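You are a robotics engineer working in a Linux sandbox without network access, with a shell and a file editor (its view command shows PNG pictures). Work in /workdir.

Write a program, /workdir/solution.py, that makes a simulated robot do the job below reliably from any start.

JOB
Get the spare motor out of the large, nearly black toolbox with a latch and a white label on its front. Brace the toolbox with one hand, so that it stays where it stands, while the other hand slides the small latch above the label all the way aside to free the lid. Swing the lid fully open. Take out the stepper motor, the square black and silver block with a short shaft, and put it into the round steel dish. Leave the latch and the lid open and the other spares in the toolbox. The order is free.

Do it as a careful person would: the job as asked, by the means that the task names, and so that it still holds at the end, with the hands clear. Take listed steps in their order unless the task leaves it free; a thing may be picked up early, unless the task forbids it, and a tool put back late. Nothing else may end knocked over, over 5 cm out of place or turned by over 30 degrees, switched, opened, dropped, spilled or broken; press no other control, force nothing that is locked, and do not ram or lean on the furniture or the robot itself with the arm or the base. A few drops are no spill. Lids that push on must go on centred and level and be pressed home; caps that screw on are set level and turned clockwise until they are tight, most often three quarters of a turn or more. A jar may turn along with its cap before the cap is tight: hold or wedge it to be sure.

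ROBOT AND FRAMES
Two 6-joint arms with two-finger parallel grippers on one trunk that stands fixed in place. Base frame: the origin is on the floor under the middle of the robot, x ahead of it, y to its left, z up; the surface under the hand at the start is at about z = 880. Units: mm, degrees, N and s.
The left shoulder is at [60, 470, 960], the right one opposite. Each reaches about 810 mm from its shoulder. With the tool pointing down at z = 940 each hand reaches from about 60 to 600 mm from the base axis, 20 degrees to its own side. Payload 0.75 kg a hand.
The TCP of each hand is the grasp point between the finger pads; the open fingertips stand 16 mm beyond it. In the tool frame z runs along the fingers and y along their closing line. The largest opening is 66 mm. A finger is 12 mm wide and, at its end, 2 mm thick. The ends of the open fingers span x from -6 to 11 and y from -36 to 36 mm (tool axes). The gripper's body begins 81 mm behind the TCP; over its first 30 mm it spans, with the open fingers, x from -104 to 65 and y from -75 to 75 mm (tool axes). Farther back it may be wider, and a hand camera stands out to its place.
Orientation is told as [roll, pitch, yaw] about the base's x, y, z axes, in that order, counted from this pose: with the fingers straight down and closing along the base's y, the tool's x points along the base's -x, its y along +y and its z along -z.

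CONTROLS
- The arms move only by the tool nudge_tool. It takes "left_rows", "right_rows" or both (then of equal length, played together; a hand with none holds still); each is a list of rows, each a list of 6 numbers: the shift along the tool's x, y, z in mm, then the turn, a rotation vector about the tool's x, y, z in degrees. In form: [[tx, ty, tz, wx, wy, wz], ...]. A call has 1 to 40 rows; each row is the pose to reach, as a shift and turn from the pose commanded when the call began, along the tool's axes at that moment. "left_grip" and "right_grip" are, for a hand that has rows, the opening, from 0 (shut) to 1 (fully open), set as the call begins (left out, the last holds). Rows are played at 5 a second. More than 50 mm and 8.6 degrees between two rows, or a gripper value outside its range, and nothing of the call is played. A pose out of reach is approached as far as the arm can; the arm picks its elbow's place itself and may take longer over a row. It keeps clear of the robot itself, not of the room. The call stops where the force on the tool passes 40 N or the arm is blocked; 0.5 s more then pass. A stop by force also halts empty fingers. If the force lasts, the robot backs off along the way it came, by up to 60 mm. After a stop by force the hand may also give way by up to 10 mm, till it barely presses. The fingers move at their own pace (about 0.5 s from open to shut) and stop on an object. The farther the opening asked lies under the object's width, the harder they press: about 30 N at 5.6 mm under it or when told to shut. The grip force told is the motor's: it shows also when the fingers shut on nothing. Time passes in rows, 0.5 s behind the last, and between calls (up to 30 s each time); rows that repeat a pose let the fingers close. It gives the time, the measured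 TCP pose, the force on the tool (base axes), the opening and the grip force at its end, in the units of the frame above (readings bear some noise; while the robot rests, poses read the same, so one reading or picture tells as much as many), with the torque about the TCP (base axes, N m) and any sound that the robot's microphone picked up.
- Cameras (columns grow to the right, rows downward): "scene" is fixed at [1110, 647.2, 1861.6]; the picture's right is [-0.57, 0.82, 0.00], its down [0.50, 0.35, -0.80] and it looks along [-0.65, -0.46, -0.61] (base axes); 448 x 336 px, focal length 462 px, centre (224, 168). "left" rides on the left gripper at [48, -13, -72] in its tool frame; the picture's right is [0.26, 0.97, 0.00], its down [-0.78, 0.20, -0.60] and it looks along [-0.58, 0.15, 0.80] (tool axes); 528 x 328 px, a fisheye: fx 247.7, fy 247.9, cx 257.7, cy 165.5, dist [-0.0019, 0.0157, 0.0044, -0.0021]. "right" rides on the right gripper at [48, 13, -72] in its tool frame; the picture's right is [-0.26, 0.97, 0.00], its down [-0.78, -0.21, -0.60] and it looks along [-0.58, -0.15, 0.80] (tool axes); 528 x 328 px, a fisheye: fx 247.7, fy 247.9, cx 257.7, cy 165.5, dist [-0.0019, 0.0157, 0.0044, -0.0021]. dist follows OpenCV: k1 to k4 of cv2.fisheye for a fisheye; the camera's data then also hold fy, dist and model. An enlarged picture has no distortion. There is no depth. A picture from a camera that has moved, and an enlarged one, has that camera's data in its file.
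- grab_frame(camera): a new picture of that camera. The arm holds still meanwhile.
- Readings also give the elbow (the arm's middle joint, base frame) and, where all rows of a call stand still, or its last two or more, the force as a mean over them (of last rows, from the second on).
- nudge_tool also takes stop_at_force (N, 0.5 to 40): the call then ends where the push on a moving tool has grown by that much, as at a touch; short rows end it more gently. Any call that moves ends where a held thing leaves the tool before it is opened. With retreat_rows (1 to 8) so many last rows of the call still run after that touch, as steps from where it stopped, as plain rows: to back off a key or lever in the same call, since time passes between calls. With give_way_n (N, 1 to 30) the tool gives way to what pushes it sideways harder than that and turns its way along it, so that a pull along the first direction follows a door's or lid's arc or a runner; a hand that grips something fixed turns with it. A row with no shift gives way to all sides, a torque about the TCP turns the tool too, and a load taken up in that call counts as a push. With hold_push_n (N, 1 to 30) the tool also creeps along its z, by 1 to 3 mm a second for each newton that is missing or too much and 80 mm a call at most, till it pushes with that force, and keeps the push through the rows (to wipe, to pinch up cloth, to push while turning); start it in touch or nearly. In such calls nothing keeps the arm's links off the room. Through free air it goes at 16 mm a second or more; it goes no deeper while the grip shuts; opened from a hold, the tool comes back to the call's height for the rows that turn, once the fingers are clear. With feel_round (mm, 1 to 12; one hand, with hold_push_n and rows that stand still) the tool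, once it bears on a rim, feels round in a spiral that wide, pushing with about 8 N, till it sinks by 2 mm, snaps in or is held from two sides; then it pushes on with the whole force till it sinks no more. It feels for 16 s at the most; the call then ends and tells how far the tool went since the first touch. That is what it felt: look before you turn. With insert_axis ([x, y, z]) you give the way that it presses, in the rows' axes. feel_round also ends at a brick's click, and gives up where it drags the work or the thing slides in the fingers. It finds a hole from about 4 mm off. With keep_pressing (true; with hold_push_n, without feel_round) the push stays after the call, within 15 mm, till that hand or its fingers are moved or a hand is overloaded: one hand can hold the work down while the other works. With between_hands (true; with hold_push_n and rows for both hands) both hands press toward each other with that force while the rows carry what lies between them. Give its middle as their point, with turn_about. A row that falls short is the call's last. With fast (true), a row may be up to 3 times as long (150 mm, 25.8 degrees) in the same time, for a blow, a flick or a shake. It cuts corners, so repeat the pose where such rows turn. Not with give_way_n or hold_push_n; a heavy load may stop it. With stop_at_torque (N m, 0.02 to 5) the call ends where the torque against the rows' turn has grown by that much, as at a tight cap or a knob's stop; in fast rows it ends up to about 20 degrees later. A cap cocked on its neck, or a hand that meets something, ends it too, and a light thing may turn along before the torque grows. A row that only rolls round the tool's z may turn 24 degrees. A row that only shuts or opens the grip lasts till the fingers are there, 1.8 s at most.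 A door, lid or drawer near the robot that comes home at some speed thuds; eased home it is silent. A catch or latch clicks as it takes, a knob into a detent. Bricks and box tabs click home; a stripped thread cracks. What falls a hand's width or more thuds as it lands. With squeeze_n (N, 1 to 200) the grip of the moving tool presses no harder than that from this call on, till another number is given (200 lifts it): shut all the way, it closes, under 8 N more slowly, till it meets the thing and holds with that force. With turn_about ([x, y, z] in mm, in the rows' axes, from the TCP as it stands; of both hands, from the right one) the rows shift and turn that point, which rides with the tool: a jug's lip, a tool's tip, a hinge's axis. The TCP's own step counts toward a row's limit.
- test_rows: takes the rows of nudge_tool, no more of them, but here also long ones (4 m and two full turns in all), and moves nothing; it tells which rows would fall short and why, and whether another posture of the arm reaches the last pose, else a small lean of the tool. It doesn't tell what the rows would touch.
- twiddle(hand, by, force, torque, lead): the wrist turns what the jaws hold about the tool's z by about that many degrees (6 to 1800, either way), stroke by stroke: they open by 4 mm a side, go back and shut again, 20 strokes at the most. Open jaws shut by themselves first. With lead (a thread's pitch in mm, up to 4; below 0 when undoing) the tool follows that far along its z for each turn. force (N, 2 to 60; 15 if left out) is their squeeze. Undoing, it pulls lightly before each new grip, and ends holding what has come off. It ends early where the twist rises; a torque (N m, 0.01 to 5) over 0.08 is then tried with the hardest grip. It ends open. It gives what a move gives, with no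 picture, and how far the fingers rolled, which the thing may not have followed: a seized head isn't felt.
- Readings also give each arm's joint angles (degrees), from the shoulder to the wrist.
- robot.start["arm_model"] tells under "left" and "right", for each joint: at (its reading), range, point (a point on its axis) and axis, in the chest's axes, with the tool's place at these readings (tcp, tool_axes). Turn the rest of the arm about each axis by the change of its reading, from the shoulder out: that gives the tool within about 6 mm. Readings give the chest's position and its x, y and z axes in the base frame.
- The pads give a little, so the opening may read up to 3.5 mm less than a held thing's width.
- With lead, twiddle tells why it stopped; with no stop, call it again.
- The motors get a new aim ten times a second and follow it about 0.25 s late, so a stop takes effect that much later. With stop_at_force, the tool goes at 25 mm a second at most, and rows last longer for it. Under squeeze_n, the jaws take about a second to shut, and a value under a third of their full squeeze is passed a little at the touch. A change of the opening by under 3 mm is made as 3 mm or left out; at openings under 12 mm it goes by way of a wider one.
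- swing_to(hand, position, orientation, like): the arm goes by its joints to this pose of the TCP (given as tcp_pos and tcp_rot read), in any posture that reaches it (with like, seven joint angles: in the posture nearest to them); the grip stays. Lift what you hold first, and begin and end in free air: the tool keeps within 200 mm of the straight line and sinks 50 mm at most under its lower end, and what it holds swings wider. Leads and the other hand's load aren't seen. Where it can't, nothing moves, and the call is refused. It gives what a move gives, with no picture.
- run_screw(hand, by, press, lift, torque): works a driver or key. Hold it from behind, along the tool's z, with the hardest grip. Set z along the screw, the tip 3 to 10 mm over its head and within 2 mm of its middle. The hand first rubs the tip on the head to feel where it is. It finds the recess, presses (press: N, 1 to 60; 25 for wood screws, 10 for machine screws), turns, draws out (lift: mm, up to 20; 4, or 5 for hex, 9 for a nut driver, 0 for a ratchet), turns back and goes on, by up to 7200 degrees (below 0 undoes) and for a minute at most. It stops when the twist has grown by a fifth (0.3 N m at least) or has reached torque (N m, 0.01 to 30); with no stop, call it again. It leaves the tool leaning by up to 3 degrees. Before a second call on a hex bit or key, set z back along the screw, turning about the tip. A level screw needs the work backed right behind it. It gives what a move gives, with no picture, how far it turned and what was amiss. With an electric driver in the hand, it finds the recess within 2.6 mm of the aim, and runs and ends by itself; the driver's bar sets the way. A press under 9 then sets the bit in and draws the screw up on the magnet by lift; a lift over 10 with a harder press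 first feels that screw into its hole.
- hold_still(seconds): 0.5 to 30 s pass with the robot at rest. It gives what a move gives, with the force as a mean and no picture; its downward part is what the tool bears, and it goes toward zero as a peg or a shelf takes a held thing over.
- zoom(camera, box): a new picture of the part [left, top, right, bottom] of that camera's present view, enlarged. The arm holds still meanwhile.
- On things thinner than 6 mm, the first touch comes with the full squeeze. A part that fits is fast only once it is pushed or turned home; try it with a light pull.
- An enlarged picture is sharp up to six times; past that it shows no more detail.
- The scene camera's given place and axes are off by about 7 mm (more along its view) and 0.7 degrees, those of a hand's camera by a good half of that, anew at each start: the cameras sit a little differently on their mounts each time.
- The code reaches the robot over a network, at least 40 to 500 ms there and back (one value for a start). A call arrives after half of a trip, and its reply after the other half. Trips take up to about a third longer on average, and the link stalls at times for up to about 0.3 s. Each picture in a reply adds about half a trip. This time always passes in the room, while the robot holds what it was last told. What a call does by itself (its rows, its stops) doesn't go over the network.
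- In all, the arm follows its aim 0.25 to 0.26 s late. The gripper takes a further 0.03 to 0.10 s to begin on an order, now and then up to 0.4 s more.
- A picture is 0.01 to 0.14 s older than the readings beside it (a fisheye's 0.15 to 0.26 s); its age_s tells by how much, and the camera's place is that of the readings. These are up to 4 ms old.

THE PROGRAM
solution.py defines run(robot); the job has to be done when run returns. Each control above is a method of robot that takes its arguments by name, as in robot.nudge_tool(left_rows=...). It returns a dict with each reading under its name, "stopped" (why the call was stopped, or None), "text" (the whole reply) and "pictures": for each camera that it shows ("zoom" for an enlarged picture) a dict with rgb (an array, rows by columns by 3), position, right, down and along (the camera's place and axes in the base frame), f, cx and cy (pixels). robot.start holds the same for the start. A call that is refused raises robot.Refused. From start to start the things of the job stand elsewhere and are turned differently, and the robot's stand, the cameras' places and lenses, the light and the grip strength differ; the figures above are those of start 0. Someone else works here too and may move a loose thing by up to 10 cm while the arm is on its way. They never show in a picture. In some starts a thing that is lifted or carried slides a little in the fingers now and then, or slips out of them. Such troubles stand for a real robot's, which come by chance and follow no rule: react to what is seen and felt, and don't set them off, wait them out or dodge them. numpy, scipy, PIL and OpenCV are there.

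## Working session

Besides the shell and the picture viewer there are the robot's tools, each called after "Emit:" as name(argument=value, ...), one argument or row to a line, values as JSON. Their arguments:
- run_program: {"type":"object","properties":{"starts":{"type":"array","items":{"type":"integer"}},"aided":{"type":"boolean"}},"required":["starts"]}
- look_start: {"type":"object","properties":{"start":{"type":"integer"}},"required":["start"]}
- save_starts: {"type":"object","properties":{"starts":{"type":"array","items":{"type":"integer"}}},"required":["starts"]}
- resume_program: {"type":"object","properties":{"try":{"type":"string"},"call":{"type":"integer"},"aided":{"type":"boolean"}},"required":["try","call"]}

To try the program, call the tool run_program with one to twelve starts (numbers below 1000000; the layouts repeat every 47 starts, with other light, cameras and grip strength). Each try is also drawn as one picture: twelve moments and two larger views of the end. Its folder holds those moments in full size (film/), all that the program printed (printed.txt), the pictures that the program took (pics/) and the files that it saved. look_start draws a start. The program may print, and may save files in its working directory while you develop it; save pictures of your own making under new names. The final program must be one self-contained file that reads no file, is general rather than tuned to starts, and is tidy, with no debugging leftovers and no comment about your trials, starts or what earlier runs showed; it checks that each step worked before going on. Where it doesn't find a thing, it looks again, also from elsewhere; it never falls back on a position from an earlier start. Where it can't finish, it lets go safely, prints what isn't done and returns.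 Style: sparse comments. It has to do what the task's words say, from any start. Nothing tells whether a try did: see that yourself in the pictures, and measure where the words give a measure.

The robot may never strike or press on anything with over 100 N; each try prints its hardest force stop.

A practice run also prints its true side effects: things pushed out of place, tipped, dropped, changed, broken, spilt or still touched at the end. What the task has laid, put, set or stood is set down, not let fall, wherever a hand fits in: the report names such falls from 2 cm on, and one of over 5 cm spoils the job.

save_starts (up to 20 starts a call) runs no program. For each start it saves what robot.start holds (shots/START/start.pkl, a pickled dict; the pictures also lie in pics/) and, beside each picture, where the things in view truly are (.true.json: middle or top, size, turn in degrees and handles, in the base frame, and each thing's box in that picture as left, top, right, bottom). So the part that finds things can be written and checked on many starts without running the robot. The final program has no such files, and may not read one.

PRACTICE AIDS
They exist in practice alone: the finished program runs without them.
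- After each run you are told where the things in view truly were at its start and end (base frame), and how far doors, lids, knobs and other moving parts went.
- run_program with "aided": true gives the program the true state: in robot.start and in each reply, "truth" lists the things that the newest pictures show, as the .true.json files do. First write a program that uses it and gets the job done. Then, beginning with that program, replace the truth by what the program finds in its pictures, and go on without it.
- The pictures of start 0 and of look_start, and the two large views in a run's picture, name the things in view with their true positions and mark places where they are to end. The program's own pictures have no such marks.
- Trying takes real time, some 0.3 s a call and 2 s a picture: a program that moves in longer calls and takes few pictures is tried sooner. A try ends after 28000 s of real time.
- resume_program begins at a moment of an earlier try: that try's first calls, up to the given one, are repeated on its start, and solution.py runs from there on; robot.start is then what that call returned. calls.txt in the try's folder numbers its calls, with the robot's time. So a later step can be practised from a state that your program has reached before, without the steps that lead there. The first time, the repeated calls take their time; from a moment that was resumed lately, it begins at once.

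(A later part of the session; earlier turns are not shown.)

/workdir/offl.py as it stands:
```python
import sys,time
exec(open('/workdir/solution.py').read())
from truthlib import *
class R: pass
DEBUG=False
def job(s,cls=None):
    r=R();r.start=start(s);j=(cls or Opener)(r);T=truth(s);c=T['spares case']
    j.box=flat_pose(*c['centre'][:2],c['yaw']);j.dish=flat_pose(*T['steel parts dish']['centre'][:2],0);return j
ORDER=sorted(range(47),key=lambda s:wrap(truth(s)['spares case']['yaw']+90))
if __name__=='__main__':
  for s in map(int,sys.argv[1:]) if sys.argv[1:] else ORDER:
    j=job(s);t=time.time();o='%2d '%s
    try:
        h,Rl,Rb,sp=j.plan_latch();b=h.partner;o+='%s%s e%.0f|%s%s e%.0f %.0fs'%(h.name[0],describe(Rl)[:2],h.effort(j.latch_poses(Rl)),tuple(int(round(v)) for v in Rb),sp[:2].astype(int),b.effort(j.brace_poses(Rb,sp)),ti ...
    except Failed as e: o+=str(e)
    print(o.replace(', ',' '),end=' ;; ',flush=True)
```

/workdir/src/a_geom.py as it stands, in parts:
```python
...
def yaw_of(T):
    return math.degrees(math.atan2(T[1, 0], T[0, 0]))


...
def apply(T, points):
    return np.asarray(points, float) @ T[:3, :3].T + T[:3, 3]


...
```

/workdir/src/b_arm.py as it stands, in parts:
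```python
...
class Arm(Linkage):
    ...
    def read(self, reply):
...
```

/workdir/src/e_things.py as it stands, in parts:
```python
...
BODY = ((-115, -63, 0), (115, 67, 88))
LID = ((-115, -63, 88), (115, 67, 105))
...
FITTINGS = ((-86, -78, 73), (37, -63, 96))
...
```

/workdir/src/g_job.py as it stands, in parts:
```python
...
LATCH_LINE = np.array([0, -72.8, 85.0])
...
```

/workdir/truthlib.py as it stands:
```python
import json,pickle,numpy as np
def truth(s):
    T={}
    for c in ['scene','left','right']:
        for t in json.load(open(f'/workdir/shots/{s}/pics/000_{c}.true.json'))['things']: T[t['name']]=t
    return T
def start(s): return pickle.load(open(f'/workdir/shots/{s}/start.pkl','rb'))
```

```bash
cd /workdir && (python3 offl.py $(seq 0 23) > /tmp/l1.txt & python3 offl.py $(seq 24 46) > /tmp/l2.txt; wait); cat /tmp/l1.txt /tmp/l2.txt | sed 's/;; /\n/g'
```

```text
 0 r(78 37) e0|(2 36 -90)[-72 -42] e0 8s 
 1 r(71 31) e0|(-58 32 90)[-72 -32] e1 8s 
 2 r(71 37) e0|(-70 36 90)[ 50 -32] e0 11s 
 3 r(85 44) e1|(5 28 -90)[-72 -42] e1 2s 
 4 r(78 37) e0|(-7 45 -90)[-72 -42] e0 11s 
 5 r(85 37) e0|(21 28 -90)[-72 -42] e0 6s 
 6 r(85 44) e2|(-15 32 -90)[-72 -42] e1 2s 
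 7 l(85 25) e0|(204 66 0)[  0 -32] e0 17s 
 8 r(78 37) e0|(10 36 -90)[-72 -42] e0 11s 
 9 r(85 31) e0|(24 36 -90)[-72 -42] e0 6s 
10 r(85 37) e0|(20 28 -90)[-72 -42] e0 7s 
11 r(71 37) e0|(-15 32 -90)[-72 -42] e0 4s 
12 r(85 31) e0|(11 66 0)[-72 -42] e0 14s 
13 r(71 37) e0|(-12 36 -90)[-72 -42] e1 5s 
14 r(78 37) e0|(-3 36 -90)[-72 -42] e0 5s 
15 l(78 31) e0|(182 45 90)[ 50 -32] e0 18s 
16 r(78 37) e0|(-13 36 -90)[-72 -42] e0 4s 
17 l(64 31) e0|(197 66 0)[ 50 -32] e0 13s 
18 r(64 37) e0|(-9 28 -90)[-72 -42] e0 3s 
19 l(85 25) e0|(206 66 0)[  0 -32] e0 15s 
20 l(78 31) e0|(211 66 0)[ 50 -32] e0 20s 
21 l(78 37) e0|(-123 45 90)[-72 -42] e0 21s 
22 l(71 31) e0|(184 45 90)[ 50 -32] e0 17s 
23 r(78 37) e0|(4 32 -90)[-72 -42] e0 8s 
24 l(85 44) e0|(214 36 90)[ 50 -22] e0 20s 
25 r(78 37) e0|(-54 36 -90)[-50 -32] e0 12s 
26 r(85 44) e1|(-11 32 -90)[-72 -42] e1 2s 
27 l(71 37) e0|(199 45 -90)[ 50 -32] e0 14s 
28 r(78 37) e0|(-8 36 -90)[-72 -42] e0 5s 
29 r(71 37) e0|(-19 36 -90)[-72 -42] e0 8s 
30 r(78 37) e0|(0 32 -90)[-72 -42] e0 7s 
31 r(85 44) e0|(-9 28 90)[-72 -42] e0 2s 
32 r(85 37) e0|(-17 28 -90)[-72 -42] e0 2s 
33 r(57 31) e0|(-21 28 -90)[-80 -42] e0 3s 
34 l(78 44) e0|(196 36 90)[ 50 -22] e0 14s 
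35 r(78 31) e0|(-3 66 0)[-72 -42] e0 11s 
36 r(78 37) e0|(1 36 -90)[-72 -42] e0 5s 
37 r(71 37) e0|(-5 45 -90)[-72 -42] e0 10s 
38 r(36 25) e0|(-69 36 -90)[ 50 -22] e1 6s 
39 l(71 37) e0|(-136 36 -90)[ 50 -32] e0 17s 
40 l(57 31) e0|(190 66 0)[ 50 -32] e0 16s 
41 l(78 37) e0|(232 45 90)[  0 -22] e0 18s 
42 l(71 31) e0|(210 66 0)[ 50 -32] e0 16s 
43 found no way to the latch with the toolbox braced 
44 r(71 44) e0|(-6 32 -90)[-72 -42] e1 3s 
45 r(78 37) e0|(-74 36 -90)[ 50 -32] e0 19s 
46 r(71 37) e0|(-1 28 -90)[-72 -42] e0 3s 
```

```bash
cd /workdir && cat > t49.py <<'EOF'
exec(open('offl.py').read().split("if __name__")[0])
for s in (43,6,26,31,32,3,44,33,1,38):
    j=job(s);b=j.left
    C=apply(j.box,[[x,y,105] for x in(-110,110) for y in(-60,60)])
    print(s,j.box[:2,3].round(),round(yaw_of(j.box)),'dish',j.dish[:2,3].round(),'corner dists',np.linalg.norm((C-b.shoulder)[:,:2],axis=1).round(),'latch',np.linalg.norm((apply(j.box,LATCH_LINE)-b.shoulder)[:2]).round())
print(BODY,LID,FITTINGS)
EOF
python3 t49.py; ls shots/43 shots/43/pics
```

```text
43 [ 569. -219.] 24 dish [412.  52.] corner dists [900. 780. 944. 831.] latch 928.0
6 [ 505. -157.] -44 dish [359. 109.] corner dists [676. 651. 889. 870.] latch 786.0
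26 [ 553. -124.] -43 dish [354. 262.] corner dists [674. 657. 890. 876.] latch 785.0
31 [ 509. -139.] -34 dish [343. 151.] corner dists [680. 633. 881. 845.] latch 784.0
32 [ 492. -154.] -28 dish [361. 178.] corner dists [697. 634. 884. 836.] latch 795.0
3 [ 579. -120.] -42 dish [426. 245.] corner dists [687. 671. 903. 891.] latch 798.0
44 [ 549. -113.] -62 dish [474. 215.] corner dists [642. 671. 860. 882.] latch 749.0
33 [ 512. -172.] -53 dish [305. 126.] corner dists [680. 676. 899. 895.] latch 791.0
1 [ 512. -112.] 0 dish [473. 213.] corner dists [727. 624. 853. 767.] latch 796.0
38 [561.  20.] 30 dish [298. 104.] corner dists [707. 589. 769. 662.] latch 743.0
((-115, -63, 0), (115, 67, 88)) ((-115, -63, 88), (115, 67, 105)) ((-86, -78, 73), (37, -63, 96))
shots/43:
pics
start.pkl

shots/43/pics:
000_left.json
000_left.png
000_left.true.json
000_right.json
000_right.png
000_right.true.json
000_scene.json
000_scene.png
000_scene.true.json
```

```bash
cd /workdir && sed -n 1,196p src/e_things.py
```

```text
# ---------------------------------------------------------------- the toolbox (x along it, front toward -y)

BODY = ((-115, -63, 0), (115, 67, 88))
LID = ((-115, -63, 88), (115, 67, 105))
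LID_OUTLINE = ((-115, -63, 88), (115, 67, 98))
WALLS = (((-115, -63, 0), (-112, 67, 88)), ((112, -63, 0), (115, 67, 88)), ((-115, -63, 0), (115, -60, 88)),
         ((-115, 64, 0), (115, 67, 88)), ((-7, -63, 0), (-3, 67, 66)))
FLOOR = 3.0
FITTINGS = ((-86, -78, 73), (37, -63, 96))
HINGE = np.array([0, 69.6, 88])
LABEL = np.array([[-35, -63.2, 53.6], [35, -63.2, 53.6], [35, -63.2, 33.6], [-35, -63.2, 33.6]])
RIDGE_HALF, LATCH_TRAVEL, LID_OPEN = 2.2, 26.0, 96.0
BENCH = grid(np.arange(180, 760, 12), np.arange(-450, 560, 12), [TABLE])
BACKDROP = [block(pose(), low, (1200, y, z)) for low, y, z in  # the printer's open door, the printer, low clutter
            (((650, -900, TABLE), -285, 1260), ((780, -900, TABLE), 100, 1300), ((715, -900, TABLE), 700, 945))]
REVERSED = flat_pose(0, 4, 180, 0)


def near(T, reach, step=12):
    offsets = grid(np.arange(-reach, reach + 1, step), np.arange(-reach, reach + 1, step), [0])
    return (*T[:2, 3], TABLE) + offsets[np.linalg.norm(offsets, axis=1) <= reach + step / 2]


def lid_pose(angle):
    return placed(turn(-angle * X), HINGE, HINGE)


def box_edges(lid, spacing):
    return np.r_[cuboid_edges(*BODY, spacing), moved(lid_pose(lid), cuboid_edges(*LID_OUTLINE, spacing))]


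def box_corners(lid):
    return np.r_[corners(*BODY), apply(lid_pose(lid), corners(*LID))]


def silhouette(view, box, lid):
    edges = box_edges(lid, 9)
    solids = [block(np.eye(4), *BODY), block(lid_pose(lid), *LID_OUTLINE)]
    return edges[~blocked(apply(inv(box), view.camera[:3, 3]), edges[:, 0] + 1.5 * edges[:, 2], solids)]


def search_box(view, lid, places, yaws):
    """The likeliest poses of a dark shape like the toolbox, best first."""
    tone = view.against_wood[0]
    unlike = np.maximum(view.woody, ramp(tone, -0.3, 0))
    edges = box_edges(lid, 55) if lid else cuboid_edges(BODY[0], LID_OUTLINE[1], 45)
    core = grid(np.linspace(-90, 90, 5), (-38, 0, 42), (30, 70))
    places = places[view.at(unlike, places + 50 * Z, 0) < 0.8]
    found = []
    for yaw in yaws * bool(len(places)):
        R = turn(yaw * Z)
        inside, outside, middle = (view.at(unlike, places[:, None] + points @ R.T, unseen) for points, unseen in
                                   ((edges[:, 0] - 11 * edges[:, 2], 0.1), (edges[:, 0] + 13 * edges[:, 2], 0), (core, 0.2)))
        score = (outside * (1 - inside)).mean(1) - 0.8 * inside.mean(1) - 0.5 * middle.mean(1)
        found += [(score[k], flat_pose(*places[k, :2], yaw)) for k in np.argsort(-score)[:3]]
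    best = []
    for _, box in sorted(found, key=lambda item: -item[0]):
        if all(gap(box, other)[0] > 40 or abs(wrap(yaw_of(box) - yaw_of(other), 180)) > 25 for other in best):
            best.append(box)
    return best[:3]


def fit_box(view, box, lid):
    """Fit the toolbox's outline. Gives the share of the outline that is seen and fits, and the pose."""
    middle = pose(p=(0, 0, 60))
    start, x, scale = box @ middle, np.zeros(6), view.scale(box[:3, 3])
    for reaches in ((28, 20), (14, 9), (6, 4)):
        edges = moved(inv(middle), silhouette(view, nudged(start, x) @ inv(middle), lid))
        x, shown, good = fit_edges(view, lambda x: moved(nudged(start, x), edges), x, [40, 40, 20, 1.2, 1.2, 10],
                                   scale * np.array(reaches), 0.18, max(1.5, 3 * scale), "glow")
    return share(shown, good), nudged(start, x) @ inv(middle)


def box_evidence(view, box, lid):
    """How much of the outline lies on a step from dark to bright, less what has wood on its inside."""
    edges = moved(box, silhouette(view, box, lid))
    good = on_steps(view, edges, 0.18, max(1.5, 3 * view.scale(box[:3, 3])), "glow")[1]
    return good.sum() - 2 * view.at(view.woody, edges[:, 0] - 7 * edges[:, 2], 0).sum()


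def fit_body(view, box, lid, pivot):
    """Fit the outline of the open toolbox's body, given the true height of a point in it."""
    start, x, scale = pose(box[:3, :3], pivot), np.zeros(6), view.scale(pivot)
    solids, edges = [block(box, *BODY), block(box @ lid_pose(lid), *LID)], moved(box, cuboid_edges(*BODY, 4))
    clear = [~blocked(view.camera[:3, 3], edges[:, 0] + d * edges[:, 2], solids) for d in (1.5, 7)]
    edges = moved(inv(start), edges[clear[0] & clear[1]])
    x, shown, good = fit_edges(view, lambda x: moved(nudged(start, x), edges), x, [12, 12, 0.05, 0.12, 0.12, 4],
                               scale * np.array([13, 9, 5, 3, 2]), 0.18, max(1.5, 1.5 * scale), "glow")
    return good.sum() / (shown.sum() + 8), nudged(start, x) @ inv(start) @ box


def find_box(view, lid, places, yaws):
    fits = [fit_box(view, box, lid) for box in search_box(view, lid, places, list(yaws))]
    return max(fits, key=lambda fit: fit[0], default=(0.0, None))


def levelled(view, seen):
    """A thing's pose on the table, with the camera turned so that the thing stands level."""
    seen = placed(turn(np.degrees(np.cross(seen[:3, 2], Z))), view.camera[:3, 3], view.camera[:3, 3]) @ seen
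    return flat_pose(*seen[:2, 3], yaw_of(seen))


def label_evidence(view, box):
    """Above zero where the label is seen in its place, below where it should be and is not."""
    middle = apply(box, LABEL.mean(0))
    on, beside = (view.at(view.tone, apply(box, grid(xs, [-63], (40, 44, 48))), np.nan)
                  for xs in (np.arange(-24, 25, 8), (-85, -70, -55, 55, 70, 85)))
    if unit(view.camera[:3, 3] - middle) @ -box[:3, 1] < 0.25 or np.isnan(on).mean() > 0.3 or np.isnan(beside).mean() > 0.6:
        return 0.0
    return np.nanpercentile(on, 70) - np.nanmedian(beside) - 0.55


def find_label(view, box):
    """The toolbox's pose as its label shows it, or None."""
    want = view.project(apply(box, LABEL))
    area = cv2.contourArea(want.astype(np.float32))
    low, high = np.percentile(view.tone, [10, 99.5])
    quads = []
    for level in (0.3, 0.45, 0.6, 0.75, 0.88):
        bright = ((view.tone > low + level * (high - low)) & (view.hidden == 0)).astype(np.uint8)
        for contour in cv2.findContours(bright, cv2.RETR_LIST, cv2.CHAIN_APPROX_SIMPLE)[0]:
            hull = cv2.convexHull(contour)
            if len(hull) >= 4 and 0.4 * area < cv2.contourArea(contour) < 2.5 * area:
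                quad = cv2.approxPolyN(hull, 4).reshape(-1, 2).astype(float)
                quads += [np.roll(q, k, 0) for q in (quad, quad[::-1]) for k in range(4) if len(q) == 4]
    quads.sort(key=lambda q: np.abs(q - q.mean(0) - want + want.mean(0)).mean())
    middle = LABEL.mean(0)
    label, shape = box @ pose(p=middle), LABEL - middle
    edges = outline(shape, (24, 12, 24, 12))
    starts = [least_squares(lambda x: np.r_[(view.project(apply(nudged(label, x), shape)) - quad).ravel(), x[3:] / 3], np.zeros(6)).x
              for quad in quads[:4]]
    for x, reaches in [(x, (6, 3, 2)) for x in starts] + [(np.zeros(6), (24, 12, 6, 3, 2))]:
        x, shown, good = fit_edges(view, lambda x: moved(nudged(label, x), edges), x, [200, 200, 200, 8, 8, 8], reaches, 0.25)
        if good.sum() > 0.88 * shown.sum() and min(side.sum() for side in np.split(good, (24, 36, 60))) >= 3:
            return nudged(label, x) @ pose(p=-middle)
    return None


def latch_scores(view, box, offsets):
    def at(image, points):
        return view.at(image, apply(box, offsets[:, None, None] * X + points), np.nan)

    score = 0
    for x, y, low, high in ((-11, -73.5, 74, 94), (11, -73.5, 74, 94), (-11, -69.5, 78, 91), (-2.2, -73.5, 76, 90), (-2.2, -78.5, 76, 90),
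                            (2.2, -78.5, 76, 90)):
        line = grid([x], [y], np.arange(low, high))
        aside = 1.5 * X / np.linalg.norm(np.diff(view.project(apply(box, [line[0], line[0] + X])), axis=0))
        score += np.minimum(np.abs(np.nan_to_num(at(view.tone, line + aside) - at(view.tone, line - aside)).mean(1)), 0.2)
    for z in (73, 94.5):
        line = grid(np.arange(-10, 11), [-73.5], [z])
        score += np.minimum(np.abs(np.nan_to_num(at(view.tone, line + 1.5 * Z) - at(view.tone, line - 1.5 * Z))), 0.25).mean(1)
    face = at(view.tone / 2 - 2 * view.warmth, np.r_[grid(np.arange(-10, 11), [-73.5], np.arange(75, 96, 2)), grid([-11], [-72, -71], np.arange(75, 95))])
    return score + np.nan_to_num(np.clip(face - np.nanmedian(face), -0.3, 0.3)).mean(1)


def latch_offset(view, box):
    """How far the latch stands aside, from the edges of its paler, bluer plate and of its thumb ridge."""
    offsets = np.arange(-2, LATCH_TRAVEL + 3, 0.25)
    return offsets[latch_scores(view, box, offsets).argmax()]


# ---------------------------------------------------------------- the dish

DISH_RADIUS, DISH_HEIGHT, DISH_FLOOR = 75.0, 42.0, 11.0


def search_rim(view, place):
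    """The place near this one where the dish's rim meets the most contrast."""
    spots, rim = np.concatenate([near(pose(p=place), 30, 3) + dz * Z for dz in (-11, 0, 11)]), circle(DISH_RADIUS, DISH_HEIGHT, 48)
    aside = max(2.5, 1.5 / view.scale(place)) * rim[:, 2]
    tone, warmth = (view.at(image, spots[:, None] + rim[:, 0] + aside, np.nan) - view.at(image, spots[:, None] + rim[:, 0] - aside, np.nan)
                    for image in (view.tone, view.warmth))
    return spots[np.nan_to_num(np.clip(np.abs(tone) + 2 * warmth, 0, 0.4), nan=0.15).mean(1).argmax()]


def find_dish(view, places):
    """A grey round thing with the dish's rim. Gives the share of the rim that fits, and the dish's place."""
    tone, warmth = view.against_wood
    steel = ramp(-warmth, 0.06, 0.22) * ramp(tone, -1.0, -0.6)
    inside = np.concatenate([circle(r, DISH_HEIGHT, n)[:, 0] for r, n in ((20, 6), (42, 12), (62, 18))])
    around = circle(DISH_RADIUS + 17, DISH_HEIGHT, 24)[:, 0]
    score = view.at(steel, places[:, None] + inside, 0.3).mean(1) - view.at(steel, places[:, None] + around, 0.2).mean(1)
    rim, fits = circle(DISH_RADIUS - 0.5, DISH_HEIGHT, 72), [(0.0, None)]
    for _ in range(4):
        place = places[score.argmax()]
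        if score.max() < 0.22:
            break
        score[np.linalg.norm(places - place, axis=1) < 45] = 0
        scale = view.scale(place)
        for start, reaches in ((pose(p=place), (14, 8, 4, 2)), (pose(p=search_rim(view, place)), (6, 4, 2))):
            x, shown, good = fit_edges(view, lambda x: moved(nudged(start, x), rim), np.zeros(6), [40, 40, 6, 1, 1, 0.1],
                                       scale * np.array(reaches), 0.08, max(1.5, 2.5 * scale), "relief")
            fits.append((share(shown, good), nudged(start, x)))
    return max(fits, key=lambda fit: fit[0])
```

Emit:
run_program(
  starts=[236,283,233,260,273,237,268,240,259,276],
  aided=true,
)

```text
start 236: the program ran to its end; ended at 460 s after 243 calls; force stops 3, the hardest at 40 N; side effects: none; picture: runs/042_start236/film.png
truly, at the start (base frame, mm): spares case middle [512.0, -112.0, 924.0], turned 0.0 degrees; spares case latch middle [512.0, -183.0, 965.0], slid to 0.0 (shut 0.0, open 26.0); spares case lid middle [512.0, -110.0, 977.0], turned to -0.0 degrees (shut 0.0, open 96.0); steel parts dish middle [473.0, 213.0, 901.0], turned -2.0 degrees; glass wash jar middle [540.0, 470.0, 925.0], turned -90.0 degrees; wire brush middle [540.0, 690.0, 900.0], turned -87.0 degrees; frame corner middle [607.0, 300.0, 889.0], turned -90.0 degrees; empty spool middle [655.0, 535.0, 903.0], turned -82.0 degrees
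truly, at the end (base frame, mm): spares case middle [512.0, -106.0, 924.0], turned 1.0 degrees; spares case latch middle [540.0, -176.0, 965.0], slid to 26.0 (shut 0.0, open 26.0); spares case lid middle [510.0, -20.0, 1034.0], turned to 95.8 degrees (shut 0.0, open 96.0); stepper motor middle [479.0, 215.0, 923.0], turned 88.0 degrees; steel parts dish middle [473.0, 213.0, 901.0], turned -2.0 degrees; glass wash jar middle [540.0, 470.0, 925.0], turned -90.0 degrees; wire brush middle [540.0, 690.0, 900.0], turned -87.0 degrees; frame corner screw middle [576.0, 322.0, 902.0], turned to 0.0 degrees (shut 0.0, open 1440.0); frame corner middle [607.0, 300.0, 889.0], turned -90.0 degrees; empty spool middle [655.0, 535.0, 903.0], turned -82.0 degrees
truly, parts that move: spares case latch slides from 0 (shut) to 26 (open) mm: 0 at the start, 0 to 26 on the way, 26 at the end; spares case lid turns from 0 (shut) to 96 (open) degrees: -0 at the start, -0 to 95.8 on the way, 95.8 at the end; frame corner screw turns from 0 (shut) to 1440 (open) degrees: 0 at the start, 0 to 0 on the way, 0 at the end; printer door turns from 0 (shut) to 100 (open) degrees: 57.1 at the start, 57.1 to 57.1 on the way, 57.1 at the end; printer menu dial turns from 0 (shut) to 240 (open) degrees: 0 at the start, 0 to 0 on the way, 0 at the end; printer start key slides from 0 (shut) to 2 (open) mm: -0 at the start, -0 to -0 on the way, -0 at the end; side camera turns from -40 (shut) to 40 (open) degrees: -0 at the start, -0 to -0 on the way, -0 at the end; filament dryer dial turns from 0 (shut) to 180 (open) degrees: 0 at the start, 0 to 0 on the way, 0 at the end
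Setback: the toolbox is not where it was|Setback: the toolbox is not where it was|Setback: the motor is not where it was|Done: the toolbox is open and the motor is in the dish.

start 283: the program ran to its end; ended at 603 s after 258 calls; force stops 5, the hardest at 40 N; side effects: none; picture: runs/042_start283/film.png
truly, at the start (base frame, mm): spares case middle [512.0, -112.0, 924.0], turned 0.0 degrees; spares case latch middle [512.0, -183.0, 965.0], slid to 0.0 (shut 0.0, open 26.0); spares case lid middle [512.0, -110.0, 977.0], turned to -0.0 degrees (shut 0.0, open 96.0); steel parts dish middle [473.0, 213.0, 901.0], turned -2.0 degrees; glass wash jar middle [540.0, 470.0, 925.0], turned -90.0 degrees; wire brush middle [540.0, 690.0, 900.0], turned -87.0 degrees; frame corner middle [607.0, 300.0, 889.0], turned -90.0 degrees; empty spool middle [655.0, 535.0, 903.0], turned -82.0 degrees
truly, at the end (base frame, mm): spares case middle [514.0, -106.0, 924.0], turned 2.0 degrees; spares case lid middle [510.0, -21.0, 1034.0], turned to 95.8 degrees (shut 0.0, open 96.0); stepper motor middle [479.0, 213.0, 923.0], turned 18.0 degrees; steel parts dish middle [473.0, 213.0, 901.0], turned -2.0 degrees; glass wash jar middle [540.0, 470.0, 925.0], turned -90.0 degrees; wire brush middle [540.0, 690.0, 900.0], turned -87.0 degrees; frame corner screw middle [576.0, 322.0, 902.0], turned to 0.0 degrees (shut 0.0, open 1440.0); frame corner middle [607.0, 300.0, 889.0], turned -90.0 degrees; empty spool middle [655.0, 535.0, 903.0], turned -82.0 degrees
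truly, parts that move: spares case latch slides from 0 (shut) to 26 (open) mm: 0 at the start, 0 to 26 on the way, 26 at the end; spares case lid turns from 0 (shut) to 96 (open) degrees: -0 at the start, -0 to 95.8 on the way, 95.8 at the end; frame corner screw turns from 0 (shut) to 1440 (open) degrees: 0 at the start, 0 to 0 on the way, 0 at the end; printer door turns from 0 (shut) to 100 (open) degrees: 57.1 at the start, 57.1 to 57.1 on the way, 57.1 at the end; printer menu dial turns from 0 (shut) to 240 (open) degrees: 0 at the start, 0 to 0 on the way, 0 at the end; side camera turns from -40 (shut) to 40 (open) degrees: -0 at the start, -0 to -0 on the way, -0 at the end; filament dryer dial turns from 0 (shut) to 180 (open) degrees: 0 at the start, 0 to 0 on the way, 0 at the end; filament dryer lid turns from 0 (shut) to 105 (open) degrees: -0 at the start, -0 to -0 on the way, -0 at the end
Setback: stopped in row 3 (left hand): the force on the tool|Setback: stopped in row 3 (left hand): the force on the tool|Setback: stopped in row 3 (left hand): the force on the tool|Done: the toolbox is open and the motor is in the dish.

start 233: the program ran to its end; ended at 796 s after 303 calls; force stops 0; side effects: none; picture: runs/042_start233/film.png
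truly, at the start (base frame, mm): spares case middle [406.0, -31.0, 924.0], turned 5.0 degrees; spares case latch middle [412.0, -102.0, 965.0], slid to 0.0 (shut 0.0, open 26.0); spares case lid middle [405.0, -29.0, 977.0], turned to -0.0 degrees (shut 0.0, open 96.0); steel parts dish middle [317.0, 326.0, 901.0], turned -175.0 degrees; glass wash jar middle [540.0, 470.0, 925.0], turned -90.0 degrees; frame corner middle [480.0, 300.0, 889.0], turned -90.0 degrees; wire brush middle [540.0, 690.0, 900.0], turned -87.0 degrees; empty spool middle [655.0, 535.0, 903.0], turned -82.0 degrees
truly, at the end (base frame, mm): spares case middle [406.0, -27.0, 924.0], turned 4.0 degrees; spares case latch middle [437.0, -96.0, 965.0], slid to 26.0 (shut 0.0, open 26.0); spares case lid middle [400.0, 58.0, 1034.0], turned to 96.0 degrees (shut 0.0, open 96.0); stepper motor middle [286.0, -135.0, 909.0], turned 15.0 degrees; steel parts dish middle [317.0, 326.0, 901.0], turned -175.0 degrees; glass wash jar middle [540.0, 470.0, 925.0], turned -90.0 degrees; frame corner middle [480.0, 300.0, 889.0], turned -90.0 degrees; wire brush middle [540.0, 690.0, 900.0], turned -87.0 degrees; empty spool middle [655.0, 535.0, 903.0], turned -82.0 degrees
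truly, parts that move: spares case latch slides from 0 (shut) to 26 (open) mm: 0 at the start, 0 to 26 on the way, 26 at the end; spares case lid turns from 0 (shut) to 96 (open) degrees: -0 at the start, -0 to 96 on the way, 96 at the end; frame corner screw turns from 0 (shut) to 1440 (open) degrees: 0 at the start, 0 to 0 on the way, 0 at the end; printer door turns from 0 (shut) to 100 (open) degrees: 57.1 at the start, 57.1 to 57.1 on the way, 57.1 at the end; printer menu dial turns from 0 (shut) to 240 (open) degrees: 0 at the start, 0 to 0 on the way, 0 at the end
Setback: the motor is not where it was|Setback: found no way to take the motor|Not done: the motor is not in the dish

start 260: the program ran to its end; ended at 273 s after 130 calls; force stops 1, the hardest at 40 N; side effects: none; picture: runs/042_start260/film.png
truly, at the start (base frame, mm): spares case middle [441.0, -85.0, 924.0], turned 10.0 degrees; spares case latch middle [453.0, -155.0, 965.0], slid to 0.0 (shut 0.0, open 26.0); spares case lid middle [440.0, -82.0, 977.0], turned to -0.0 degrees (shut 0.0, open 96.0); steel parts dish middle [340.0, 123.0, 901.0], turned -9.0 degrees; glass wash jar middle [540.0, 570.0, 925.0], turned -90.0 degrees; frame corner middle [551.0, 247.0, 889.0], turned -90.0 degrees
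truly, at the end (base frame, mm): spares case middle [442.0, -89.0, 924.0], turned 12.0 degrees; spares case latch middle [482.0, -153.0, 965.0], slid to 26.0 (shut 0.0, open 26.0); spares case lid middle [424.0, -5.0, 1034.0], turned to 96.0 degrees (shut 0.0, open 96.0); stepper motor middle [338.0, 123.0, 923.0], turned -66.0 degrees; steel parts dish middle [340.0, 123.0, 901.0], turned -9.0 degrees; glass wash jar middle [540.0, 570.0, 925.0], turned -90.0 degrees; frame corner middle [551.0, 247.0, 889.0], turned -90.0 degrees; wire brush middle [540.0, 790.0, 900.0], turned -87.0 degrees
truly, parts that move: spares case latch slides from 0 (shut) to 26 (open) mm: 0 at the start, 0 to 26 on the way, 26 at the end; spares case lid turns from 0 (shut) to 96 (open) degrees: -0 at the start, -0 to 96 on the way, 96 at the end; frame corner screw turns from 0 (shut) to 1440 (open) degrees: -0 at the start, -0 to -0 on the way, -0 at the end; printer door turns from 0 (shut) to 100 (open) degrees: 57.1 at the start, 57.1 to 57.1 on the way, 57.1 at the end; left belt tension knob turns from 0 (shut) to 180 (open) degrees: 180 at the start, 180 to 180 on the way, 180 at the end; printer menu dial turns from 0 (shut) to 240 (open) degrees: 0 at the start, 0 to 0 on the way, 0 at the end; side camera turns from -40 (shut) to 40 (open) degrees: -0 at the start, -0 to -0 on the way, -0 at the end; right belt tension knob turns from 0 (shut) to 180 (open) degrees: 180 at the start, 180 to 180 on the way, 180 at the end
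Done: the toolbox is open and the motor is in the dish.

start 273: the program ran to its end; ended at 504 s after 339 calls; force stops 4, the hardest at 40 N; side effects: spares case was pushed out of place; picture: runs/042_start273/film.png
truly, at the start (base frame, mm): spares case middle [561.0, 20.0, 924.0], turned 30.0 degrees; spares case latch middle [597.0, -41.0, 965.0], slid to 0.0 (shut 0.0, open 26.0); spares case lid middle [560.0, 22.0, 977.0], turned to -0.0 degrees (shut 0.0, open 96.0); steel parts dish middle [298.0, 104.0, 901.0], turned -8.0 degrees; glass wash jar middle [540.0, 470.0, 925.0], turned -90.0 degrees; frame corner middle [506.0, 300.0, 889.0], turned -90.0 degrees; wire brush middle [540.0, 690.0, 900.0], turned -87.0 degrees; empty spool middle [655.0, 535.0, 903.0], turned -82.0 degrees
truly, at the end (base frame, mm): spares case middle [534.0, 133.0, 924.0], turned 36.0 degrees; spares case latch middle [597.0, 91.0, 965.0], slid to 26.0 (shut 0.0, open 26.0); spares case lid middle [532.0, 135.0, 977.0], turned to -0.0 degrees (shut 0.0, open 96.0); steel parts dish middle [298.0, 104.0, 901.0], turned -8.0 degrees; glass wash jar middle [540.0, 470.0, 925.0], turned -90.0 degrees; frame corner middle [506.0, 300.0, 889.0], turned -90.0 degrees; wire brush middle [540.0, 690.0, 900.0], turned -87.0 degrees; empty spool middle [655.0, 535.0, 903.0], turned -82.0 degrees
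truly, parts that move: spares case latch slides from 0 (shut) to 26 (open) mm: 0 at the start, 0 to 26 on the way, 26 at the end; spares case lid turns from 0 (shut) to 96 (open) degrees: -0 at the start, -0 to 96 on the way, -0 at the end; frame corner screw turns from 0 (shut) to 1440 (open) degrees: 0 at the start, 0 to 0 on the way, 0 at the end; printer menu dial turns from 0 (shut) to 240 (open) degrees: 0 at the start, 0 to 0 on the way, 0 at the end; left belt tension knob turns from 0 (shut) to 180 (open) degrees: 180 at the start, 180 to 180 on the way, 180 at the end; printer door turns from 0 (shut) to 100 (open) degrees: 57.1 at the start, 57.1 to 57.1 on the way, 57.1 at the end; side camera turns from -40 (shut) to 40 (open) degrees: -0 at the start, -0 to -0 on the way, -0 at the end; filament dryer dial turns from 0 (shut) to 180 (open) degrees: 0 at the start, 0 to 0 on the way, 0 at the end
Setback: the latch is not all the way aside|Setback: the motor is not where it was|Setback: the motor is not where it was|Setback: a thing is no longer where it was|Setback: found no way to the latch with the toolbox braced|Setback: found no way to the latch with the toolbox braced|Setback: found no way to the latch with the toolbox braced|Not done: the latch is not aside; the lid is not fully open; the motor is not in the dish

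start 237: the program ran to its end; ended at 329 s after 169 calls; force stops 0; side effects: none; picture: runs/042_start237/film.png
truly, at the start (base frame, mm): spares case middle [439.0, -57.0, 924.0], turned 19.0 degrees; spares case latch middle [462.0, -124.0, 965.0], slid to 0.0 (shut 0.0, open 26.0); spares case lid middle [438.0, -55.0, 977.0], turned to -0.0 degrees (shut 0.0, open 96.0); steel parts dish middle [288.0, 200.0, 901.0], turned -92.0 degrees; frame corner middle [440.0, 300.0, 889.0], turned -90.0 degrees; glass wash jar middle [540.0, 470.0, 925.0], turned -90.0 degrees; wire brush middle [540.0, 690.0, 900.0], turned -87.0 degrees; empty spool middle [655.0, 535.0, 903.0], turned -82.0 degrees
truly, at the end (base frame, mm): spares case middle [444.0, -54.0, 924.0], turned 22.0 degrees; spares case latch middle [495.0, -111.0, 965.0], slid to 26.0 (shut 0.0, open 26.0); spares case lid middle [412.0, 25.0, 1034.0], turned to 96.0 degrees (shut 0.0, open 96.0); stepper motor middle [284.0, 196.0, 923.0], turned 59.0 degrees; steel parts dish middle [288.0, 200.0, 901.0], turned -92.0 degrees; frame corner screw middle [409.0, 322.0, 902.0], turned to -0.0 degrees (shut 0.0, open 1440.0); frame corner middle [440.0, 300.0, 889.0], turned -90.0 degrees; glass wash jar middle [540.0, 470.0, 925.0], turned -90.0 degrees; wire brush middle [540.0, 690.0, 900.0], turned -87.0 degrees; empty spool middle [655.0, 535.0, 903.0], turned -82.0 degrees
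truly, parts that move: spares case latch slides from 0 (shut) to 26 (open) mm: 0 at the start, 0 to 26 on the way, 26 at the end; spares case lid turns from 0 (shut) to 96 (open) degrees: -0 at the start, -0 to 96 on the way, 96 at the end; frame corner screw turns from 0 (shut) to 1440 (open) degrees: -0 at the start, -0 to -0 on the way, -0 at the end; printer door turns from 0 (shut) to 100 (open) degrees: 57.1 at the start, 57.1 to 57.1 on the way, 57.1 at the end; printer menu dial turns from 0 (shut) to 240 (open) degrees: 0 at the start, 0 to 0 on the way, 0 at the end; left belt tension knob turns from 0 (shut) to 180 (open) degrees: 180 at the start, 180 to 180 on the way, 180 at the end; side camera turns from -40 (shut) to 40 (open) degrees: -0 at the start, -0 to -0 on the way, -0 at the end
Done: the toolbox is open and the motor is in the dish.

start 268: the program ran to its end; ended at 302 s after 178 calls; force stops 0; side effects: none; picture: runs/042_start268/film.png
truly, at the start (base frame, mm): spares case middle [512.0, -172.0, 924.0], turned -53.0 degrees; spares case latch middle [455.0, -215.0, 965.0], slid to 0.0 (shut 0.0, open 26.0); spares case lid middle [514.0, -171.0, 977.0], turned to -0.0 degrees (shut 0.0, open 96.0); steel parts dish middle [305.0, 126.0, 901.0], turned 59.0 degrees; glass wash jar middle [540.0, 520.0, 925.0], turned -90.0 degrees; frame corner screw middle [520.0, 314.0, 902.0], turned to -0.0 degrees (shut 0.0, open 1440.0); frame corner middle [551.0, 292.0, 889.0], turned -90.0 degrees; wire brush middle [540.0, 740.0, 900.0], turned -87.0 degrees
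truly, at the end (base frame, mm): spares case middle [514.0, -171.0, 924.0], turned -53.0 degrees; spares case lid middle [581.0, -120.0, 1034.0], turned to 94.5 degrees (shut 0.0, open 96.0); stepper motor middle [306.0, 130.0, 923.0], turned -145.0 degrees; steel parts dish middle [305.0, 126.0, 901.0], turned 59.0 degrees; glass wash jar middle [540.0, 520.0, 925.0], turned -90.0 degrees; frame corner middle [551.0, 292.0, 889.0], turned -90.0 degrees; wire brush middle [540.0, 740.0, 900.0], turned -87.0 degrees
truly, parts that move: spares case latch slides from 0 (shut) to 26 (open) mm: 0 at the start, 0 to 26 on the way, 26 at the end; spares case lid turns from 0 (shut) to 96 (open) degrees: -0 at the start, -0 to 94.5 on the way, 94.5 at the end; frame corner screw turns from 0 (shut) to 1440 (open) degrees: -0 at the start, -0 to -0 on the way, -0 at the end; printer door turns from 0 (shut) to 100 (open) degrees: 57.1 at the start, 57.1 to 57.1 on the way, 57.1 at the end; printer menu dial turns from 0 (shut) to 240 (open) degrees: 0 at the start, 0 to 0 on the way, 0 at the end; side camera turns from -40 (shut) to 40 (open) degrees: -0 at the start, -0 to -0 on the way, -0 at the end
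Setback: the dish is not where it was|Done: the toolbox is open and the motor is in the dish.

start 240: the program ran to its end; ended at 242 s after 117 calls; force stops 0; side effects: none; picture: runs/042_start240/film.png
truly, at the start (base frame, mm): spares case middle [541.0, -82.0, 924.0], turned -99.0 degrees; spares case latch middle [471.0, -71.0, 965.0], slid to 0.0 (shut 0.0, open 26.0); spares case lid middle [544.0, -82.0, 977.0], turned to -0.0 degrees (shut 0.0, open 96.0); steel parts dish middle [418.0, 209.0, 901.0], turned -64.0 degrees; glass wash jar middle [590.0, 470.0, 925.0], turned -90.0 degrees; wire brush middle [590.0, 690.0, 900.0], turned -87.0 degrees
truly, at the end (base frame, mm): spares case middle [544.0, -87.0, 924.0], turned -95.0 degrees; spares case latch middle [471.0, -107.0, 965.0], slid to 26.0 (shut 0.0, open 26.0); spares case lid middle [629.0, -94.0, 1034.0], turned to 95.7 degrees (shut 0.0, open 96.0); stepper motor middle [423.0, 211.0, 923.0], turned -118.0 degrees; steel parts dish middle [418.0, 209.0, 901.0], turned -64.0 degrees; glass wash jar middle [590.0, 470.0, 925.0], turned -90.0 degrees; wire brush middle [590.0, 690.0, 900.0], turned -87.0 degrees
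truly, parts that move: spares case latch slides from 0 (shut) to 26 (open) mm: 0 at the start, 0 to 26 on the way, 26 at the end; spares case lid turns from 0 (shut) to 96 (open) degrees: -0 at the start, -0 to 95.7 on the way, 95.7 at the end; frame corner screw turns from 0 (shut) to 1440 (open) degrees: 0 at the start, 0 to 0 on the way, 0 at the end; filament dryer dial turns from 0 (shut) to 180 (open) degrees: 0 at the start, 0 to 0 on the way, 0 at the end; left belt tension knob turns from 0 (shut) to 180 (open) degrees: 180 at the start, 180 to 180 on the way, 180 at the end; side camera turns from -40 (shut) to 40 (open) degrees: -0 at the start, -0 to -0 on the way, -0 at the end; printer door turns from 0 (shut) to 100 (open) degrees: 57.1 at the start, 57.1 to 57.1 on the way, 57.1 at the end
Done: the toolbox is open and the motor is in the dish.

start 259: the program ran to its end; ended at 368 s after 192 calls; force stops 0; side effects: none; picture: runs/042_start259/film.png
truly, at the start (base frame, mm): spares case middle [409.0, -138.0, 924.0], turned -136.0 degrees; spares case latch middle [360.0, -87.0, 965.0], slid to 0.0 (shut 0.0, open 26.0); spares case lid middle [410.0, -140.0, 977.0], turned to -0.0 degrees (shut 0.0, open 96.0); steel parts dish middle [404.0, 358.0, 901.0], turned -14.0 degrees; glass wash jar middle [590.0, 570.0, 925.0], turned -90.0 degrees; frame corner middle [601.0, 335.0, 889.0], turned -90.0 degrees
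truly, at the end (base frame, mm): spares case middle [411.0, -140.0, 924.0], turned -136.0 degrees; spares case latch middle [343.0, -106.0, 965.0], slid to 26.0 (shut 0.0, open 26.0); spares case lid middle [470.0, -202.0, 1034.0], turned to 96.0 degrees (shut 0.0, open 96.0); stepper motor middle [405.0, 362.0, 923.0], turned -176.0 degrees; steel parts dish middle [404.0, 358.0, 901.0], turned -14.0 degrees; frame corner screw middle [570.0, 357.0, 902.0], turned to -0.0 degrees (shut 0.0, open 1440.0); glass wash jar middle [590.0, 570.0, 925.0], turned -90.0 degrees; frame corner middle [601.0, 335.0, 889.0], turned -90.0 degrees
truly, parts that move: spares case latch slides from 0 (shut) to 26 (open) mm: 0 at the start, 0 to 26 on the way, 26 at the end; spares case lid turns from 0 (shut) to 96 (open) degrees: -0 at the start, -0 to 96 on the way, 96 at the end; frame corner screw turns from 0 (shut) to 1440 (open) degrees: -0 at the start, -0 to -0 on the way, -0 at the end; printer door turns from 0 (shut) to 100 (open) degrees: 57.1 at the start, 57.1 to 57.1 on the way, 57.1 at the end; side camera turns from -40 (shut) to 40 (open) degrees: -0 at the start, -0 to -0 on the way, -0 at the end; printer menu dial turns from 0 (shut) to 240 (open) degrees: 0 at the start, 0 to 0 on the way, 0 at the end; filament dryer dial turns from 0 (shut) to 180 (open) degrees: 0 at the start, 0 to 0 on the way, 0 at the end; top bench drawer unit drawer slides from 0 (shut) to 455 (open) mm: 0 at the start, 0 to 0 on the way, 0 at the end
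Setback: the motor is not in the fingers|Done: the toolbox is open and the motor is in the dish.

start 276: the program ran to its end; ended at 226 s after 127 calls; force stops 0; side effects: none; picture: runs/042_start276/film.png
truly, at the start (base frame, mm): spares case middle [384.0, 62.0, 924.0], turned -172.0 degrees; spares case latch middle [375.0, 133.0, 965.0], slid to 0.0 (shut 0.0, open 26.0); spares case lid middle [385.0, 60.0, 977.0], turned to -0.0 degrees (shut 0.0, open 96.0); steel parts dish middle [306.0, 320.0, 901.0], turned -134.0 degrees; frame corner middle [481.0, 350.0, 889.0], turned -90.0 degrees
truly, at the end (base frame, mm): spares case middle [385.0, 58.0, 924.0], turned -174.0 degrees; spares case latch middle [352.0, 126.0, 965.0], slid to 26.0 (shut 0.0, open 26.0); spares case lid middle [395.0, -27.0, 1034.0], turned to 96.0 degrees (shut 0.0, open 96.0); stepper motor middle [308.0, 313.0, 923.0], turned 139.0 degrees; steel parts dish middle [306.0, 320.0, 901.0], turned -134.0 degrees; frame corner middle [481.0, 350.0, 889.0], turned -90.0 degrees; glass wash jar middle [540.0, 520.0, 925.0], turned -90.0 degrees; empty spool middle [655.0, 585.0, 903.0], turned -82.0 degrees
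truly, parts that move: spares case latch slides from 0 (shut) to 26 (open) mm: 0 at the start, 0 to 26 on the way, 26 at the end; spares case lid turns from 0 (shut) to 96 (open) degrees: -0 at the start, -0 to 96 on the way, 96 at the end; frame corner screw turns from 0 (shut) to 1440 (open) degrees: 0 at the start, 0 to 0 on the way, 0 at the end; filament dryer dial turns from 0 (shut) to 180 (open) degrees: 0 at the start, 0 to 0 on the way, 0 at the end
Done: the toolbox is open and the motor is in the dish.
```

```bash
cd /workdir && grep -v '^   latch' runs/042_start273/out.txt | cut -c1-170 | head -150
```

```text
== survey
calib right [ 2.4 -2.5 -2.1] [0.97 1.  ]
calib left [-0.8  1.1  2. ] [0.97 1.  ]
  sight right [0.86] [107] ([582.0, 31.0, 912.0], 29)
  sight left [0.95] [150] ([585.0, 40.0, 877.0], 30)
  label 0.6 2 lid 0
  dish right 0.79 [323. 127. 897.]
  dish left 0.78 [315. 124. 868.]
SURVEY box [556.  26.] 31 dish [319. 126.] lid 0
plan to the latch with the toolbox braced 14.7
== latch
latch right (36, 25, 0) brace [-69.  36. -90.] [ 50 -22 105]
  anchor right [1.3 9.5 5.1] [2.1 0.1 2.6] 11 3
  outline 0.68
  anchor left [-11.3   5.3  -4.5] [-1.6  1.   0.9] 13 2
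  brace [-73.  36. -90.] [  0 -22 105]
  anchor right [-2.9 -4.4 -3.4] [-0.5  0.9  0.3] 7 3
REPLY left stopped in row 2 (left hand): the force on the tool passed its limit at 40 N (the readings are from after the stop); the commanded pose is now the measured one
   bear 26 [-2.   3.5 16.5] [-3.   2.7 -0.9] T 0 -1 0 L0.0
  anchor right [ 1.6  0.6 -0.9] [-0.2 -0.   0.3] 8 4
  offset 0.5 T 0 -1 0 L0.0
== latched
REPLY left stopped in row 2 (left hand): the force on the tool passed its limit at 40 N (the readings are from after the stop); the commanded pose is now the measured one
   bear 24 [ 22.2 -20.2  25.3] [-0.7  0.9 -0.9] T 0 0 0 L0.0
  anchor right [-0.4  1.6 -0.5] [ 0.2  0.  -0.1] 9 4
  offset 0.5 T 0 0 0 L0.0
== latched
  latch start [ -7.9 -74.7  84.7] 0.3 0.35
  anchor right [ 1.8 -1.9  0.8] [-0.2 -0.2 -0.1] 7 3
  offset 8.0 T -0 1 1 L7.6
== latched
REPLY left stopped in row 2 (left hand): the force on the tool passed its limit at 40 N (the readings are from after the stop); the commanded pose is now the measured one
   bear 22 [ 14.3 -12.7  20.3] [-0.2  1.1 -1.2] T -0 1 1 L7.6
  anchor right [-0.7 -0.2 -1.7] [-0.1  0.2 -0.1] 7 3
  offset 8.0 T -0 1 1 L7.6
== latched
  latch start [ -0.5 -74.6  85.9] 0.6 0.35
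  anchor right [ 2.7 -1.4  0.8] [-0.  -0.2 -0.1] 6 3
  offset 10.5 T -2 3 1 L10.1
== latched
Setback: the latch is not all the way aside
== survey
  sight right [0.88] [118] ([579.0, 34.0, 911.0], 30)
  sight left [0.96] [151] ([582.0, 43.0, 877.0], 30)
  label 0.6 2 lid 0
  dish right 0.78 [322. 127. 896.]
  dish left 0.71 [314. 126. 870.]
plan to get a view 2.3
  outline 0.89
  anchor left [-9.9 -1.3  5. ] [-1.5  2.1  2.3] 11 3
  front 0.58
SURVEY box [555.  28.] 31 dish [318. 126.] lid 0
plan to the latch with the toolbox braced 14.8
== latch
latch right (36, 25, 0) brace [-69.  36.  90.] [ 50 -22 105]
  anchor right [2.1 8.2 4.8] [2.  0.3 2.7] 10 3
  outline 0.8
  anchor left [ 7.   7.  -4.2] [-1.4  0.7 -1.6] 8 4
  brace [-57.  36.  90.] [  0 -22 105]
  anchor right [-1.7 -3.5 -3.6] [-0.7  0.6  0.2] 7 3
REPLY left stopped in row 2 (left hand): the force on the tool passed its limit at 40 N (the readings are from after the stop); the commanded pose is now the measured one
   bear 26 [-3.5  8.  20.3] [-0.4  0.7 -1.4] T -2 3 1 L10.1
  anchor right [ 0.7 -0.3 -0.5] [0.1 0.  0.1] 6 3
  offset 9.5 T -2 3 1 L10.1
== latched
  latch start [  3.2 -74.6  86.6] 0.2 0.34
  anchor right [-2.1 -2.   0.3] [-0.1  0.  -1.1] 5 3
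  offset 26.5 T 0 4 2 L26.0
== latched
plan to the lid's lip 3.9
== lid
lid right (42, 20, 90) -60
  anchor right [0.  4.5 1.7] [ 1.3 -1.4  0.2] 8 3
  anchor right [-0.2 -3.6  0.9] [-0.2  0.4  0.1] 7 3
  anchor right [3.  0.3 0.2] [-0.1  0.   0.1] 7 3
   lid end [-58.9 -42.8  91.2]
== survey
  sight right [0.83, 0.64, 0.53, 0.56, 0.71, 0.77] [155, 136, 75, 75, 86, 101] ([582.0, 40.0, 907.0], 30)
  sight left [0.84, 0.79, 0.6, 0.67, 0.73, 0.82] [110, 124, 27, 47, 111, 128] ([582.0, 46.0, 877.0], 32)
  label 0.6 2 lid 96.0
  dish right 0.75 [323. 127. 896.]
  dish left 0.74 [316. 123. 868.]
SURVEY box [561.  31.] 31 dish [320. 125.] lid 96.0
== seek
plan to get a view 11.9
  outline 0.67
  anchor right [-0.6 -2.1 -9.8] [-1.   1.6  0.6] 10 2
  motor 0.98 0 [-82.7 -20.   36.2] 5
  body 0.77 [-81.9 -24.9  39. ]
plan to take the motor 27.1
== pick
pick right 15.0 (47, 74, 21) 1.5
  outline 0.68
  anchor right [ 4.1 -1.1  6.2] [ 0.2  2.1 -0.5] 6 4
  motor 0.72 0 [-83.1 -21.3  40.2] 5
  shift [ 2.9 -2.4 -1.2] 1.1
  motor 0.19 0 [-82.  -25.7  38.7] -19
Setback: the motor is not where it was
== survey
  sight right [0.79, 0.64, 0.59, 0.6, 0.66, 0.79] [147, 137, 75, 76, 85, 92] ([581.0, 39.0, 908.0], 31)
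  sight left [0.84, 0.78, 0.55, 0.59, 0.7, 0.65] [103, 97, 12, 13, 103, 78] ([582.0, 45.0, 877.0], 33)
  label 0.6 2 lid 96.0
  dish right 0.81 [322. 127. 896.]
  dish left 0.76 [314. 124. 868.]
SURVEY box [561.  31.] 31 dish [318. 126.] lid 96.0
== seek
plan to get a view 12.1
  outline 0.66
  anchor right [ 1.8 -2.  -8.9] [-1.3  2.   0.9] 9 3
  motor 0.98 0 [-82.4 -20.7  36.7] 6
  body 0.77 [-82.3 -25.   39. ]
plan to take the motor 27.2
== pick
pick right 16.0 (35, 75, 0) 1.5
  outline 0.7
  anchor right [ 2.9 -0.   6.4] [-0.9  2.  -1.1] 6 5
  motor 0.53 0 [-85.1 -22.   41.7] 5
  shift [ 3.9 -1.2 -2.7] 0.7
  motor 0.14 0 [-81.7 -26.6  39. ] 33
Setback: the motor is not where it was
== survey
  sight right [0.61, 0.6, 0.54, 0.48, 0.53, 0.71] [73, 86, 85, 15, 41, 67] ([598.0, 38.0, 904.0], 36)
  sight left [0.77, 0.69, 0.68, 0.66, 0.67, 0.75] [74, 62, 101, 91, 79, 103] ([585.0, 49.0, 868.0], 32)
  label 0.6 2 lid 0
  dish right 0.9 [327. 133. 895.]
  dish left 0.7 [313. 130. 867.]
SURVEY box [574.  30.] 33 dish [320. 132.] lid 0
plan to the latch with the toolbox braced 29.2
== latch
latch right (36, 18, 0) brace [-70.  32. -90.] [ 50 -22 105]
  anchor right [25.6  8.3  9. ] [ 2.5 -0.7  3.2] 28 4
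  outline 0.71
  anchor left [  4.3 -10.2  -0.6] [ 0.1 -1.8  2.1] 11 3
  brace [-74.  36. -90.] [  0 -22 105]
  anchor right [-2.4 -2.  -3.8] [-0.4  0.8  0.4] 24 4
   bear 28 [-13.2  11.3  22. ] [-1.7  0.9 -2.1] T 33 110 6 L26.0
  anchor right [   5.1 -111.6   -0.9] [-0.2 -0.1 -5.2] 107 2
Setback: a thing is no longer where it was
== survey
  sight right [0.37, 0.34, 0.38, 0.45, 0.53, 0.59] [16, 25, 24, 33, 35, 36] ([568.0, 150.0, 910.0], 34)
  sight left [0.72, 0.67, 0.59, 0.66, 0.66, 0.97] [68, 28, 47, 69, 52, 151] ([555.0, 159.0, 876.0], 35)
  label 0.6 2 lid 0
  dish right 0.84 [327. 126. 899.]
  dish left 0.76 [312. 131. 868.]
SURVEY box [532. 147.] 37 dish [320. 129.] lid 0
plan to the latch with the toolbox braced inf
Setback: found no way to the latch with the toolbox braced
== survey
  sight right [0.44, 0.45, 0.42, 0.51, 0.57, 0.61] [24, 32, 33, 39, 40, 40] ([570.0, 158.0, 904.0], 36)
  sight left [0.83, 0.66, 0.57, 0.65, 0.68, 0.97] [105, 35, 45, 66, 52, 151] ([556.0, 159.0, 877.0], 35)
```

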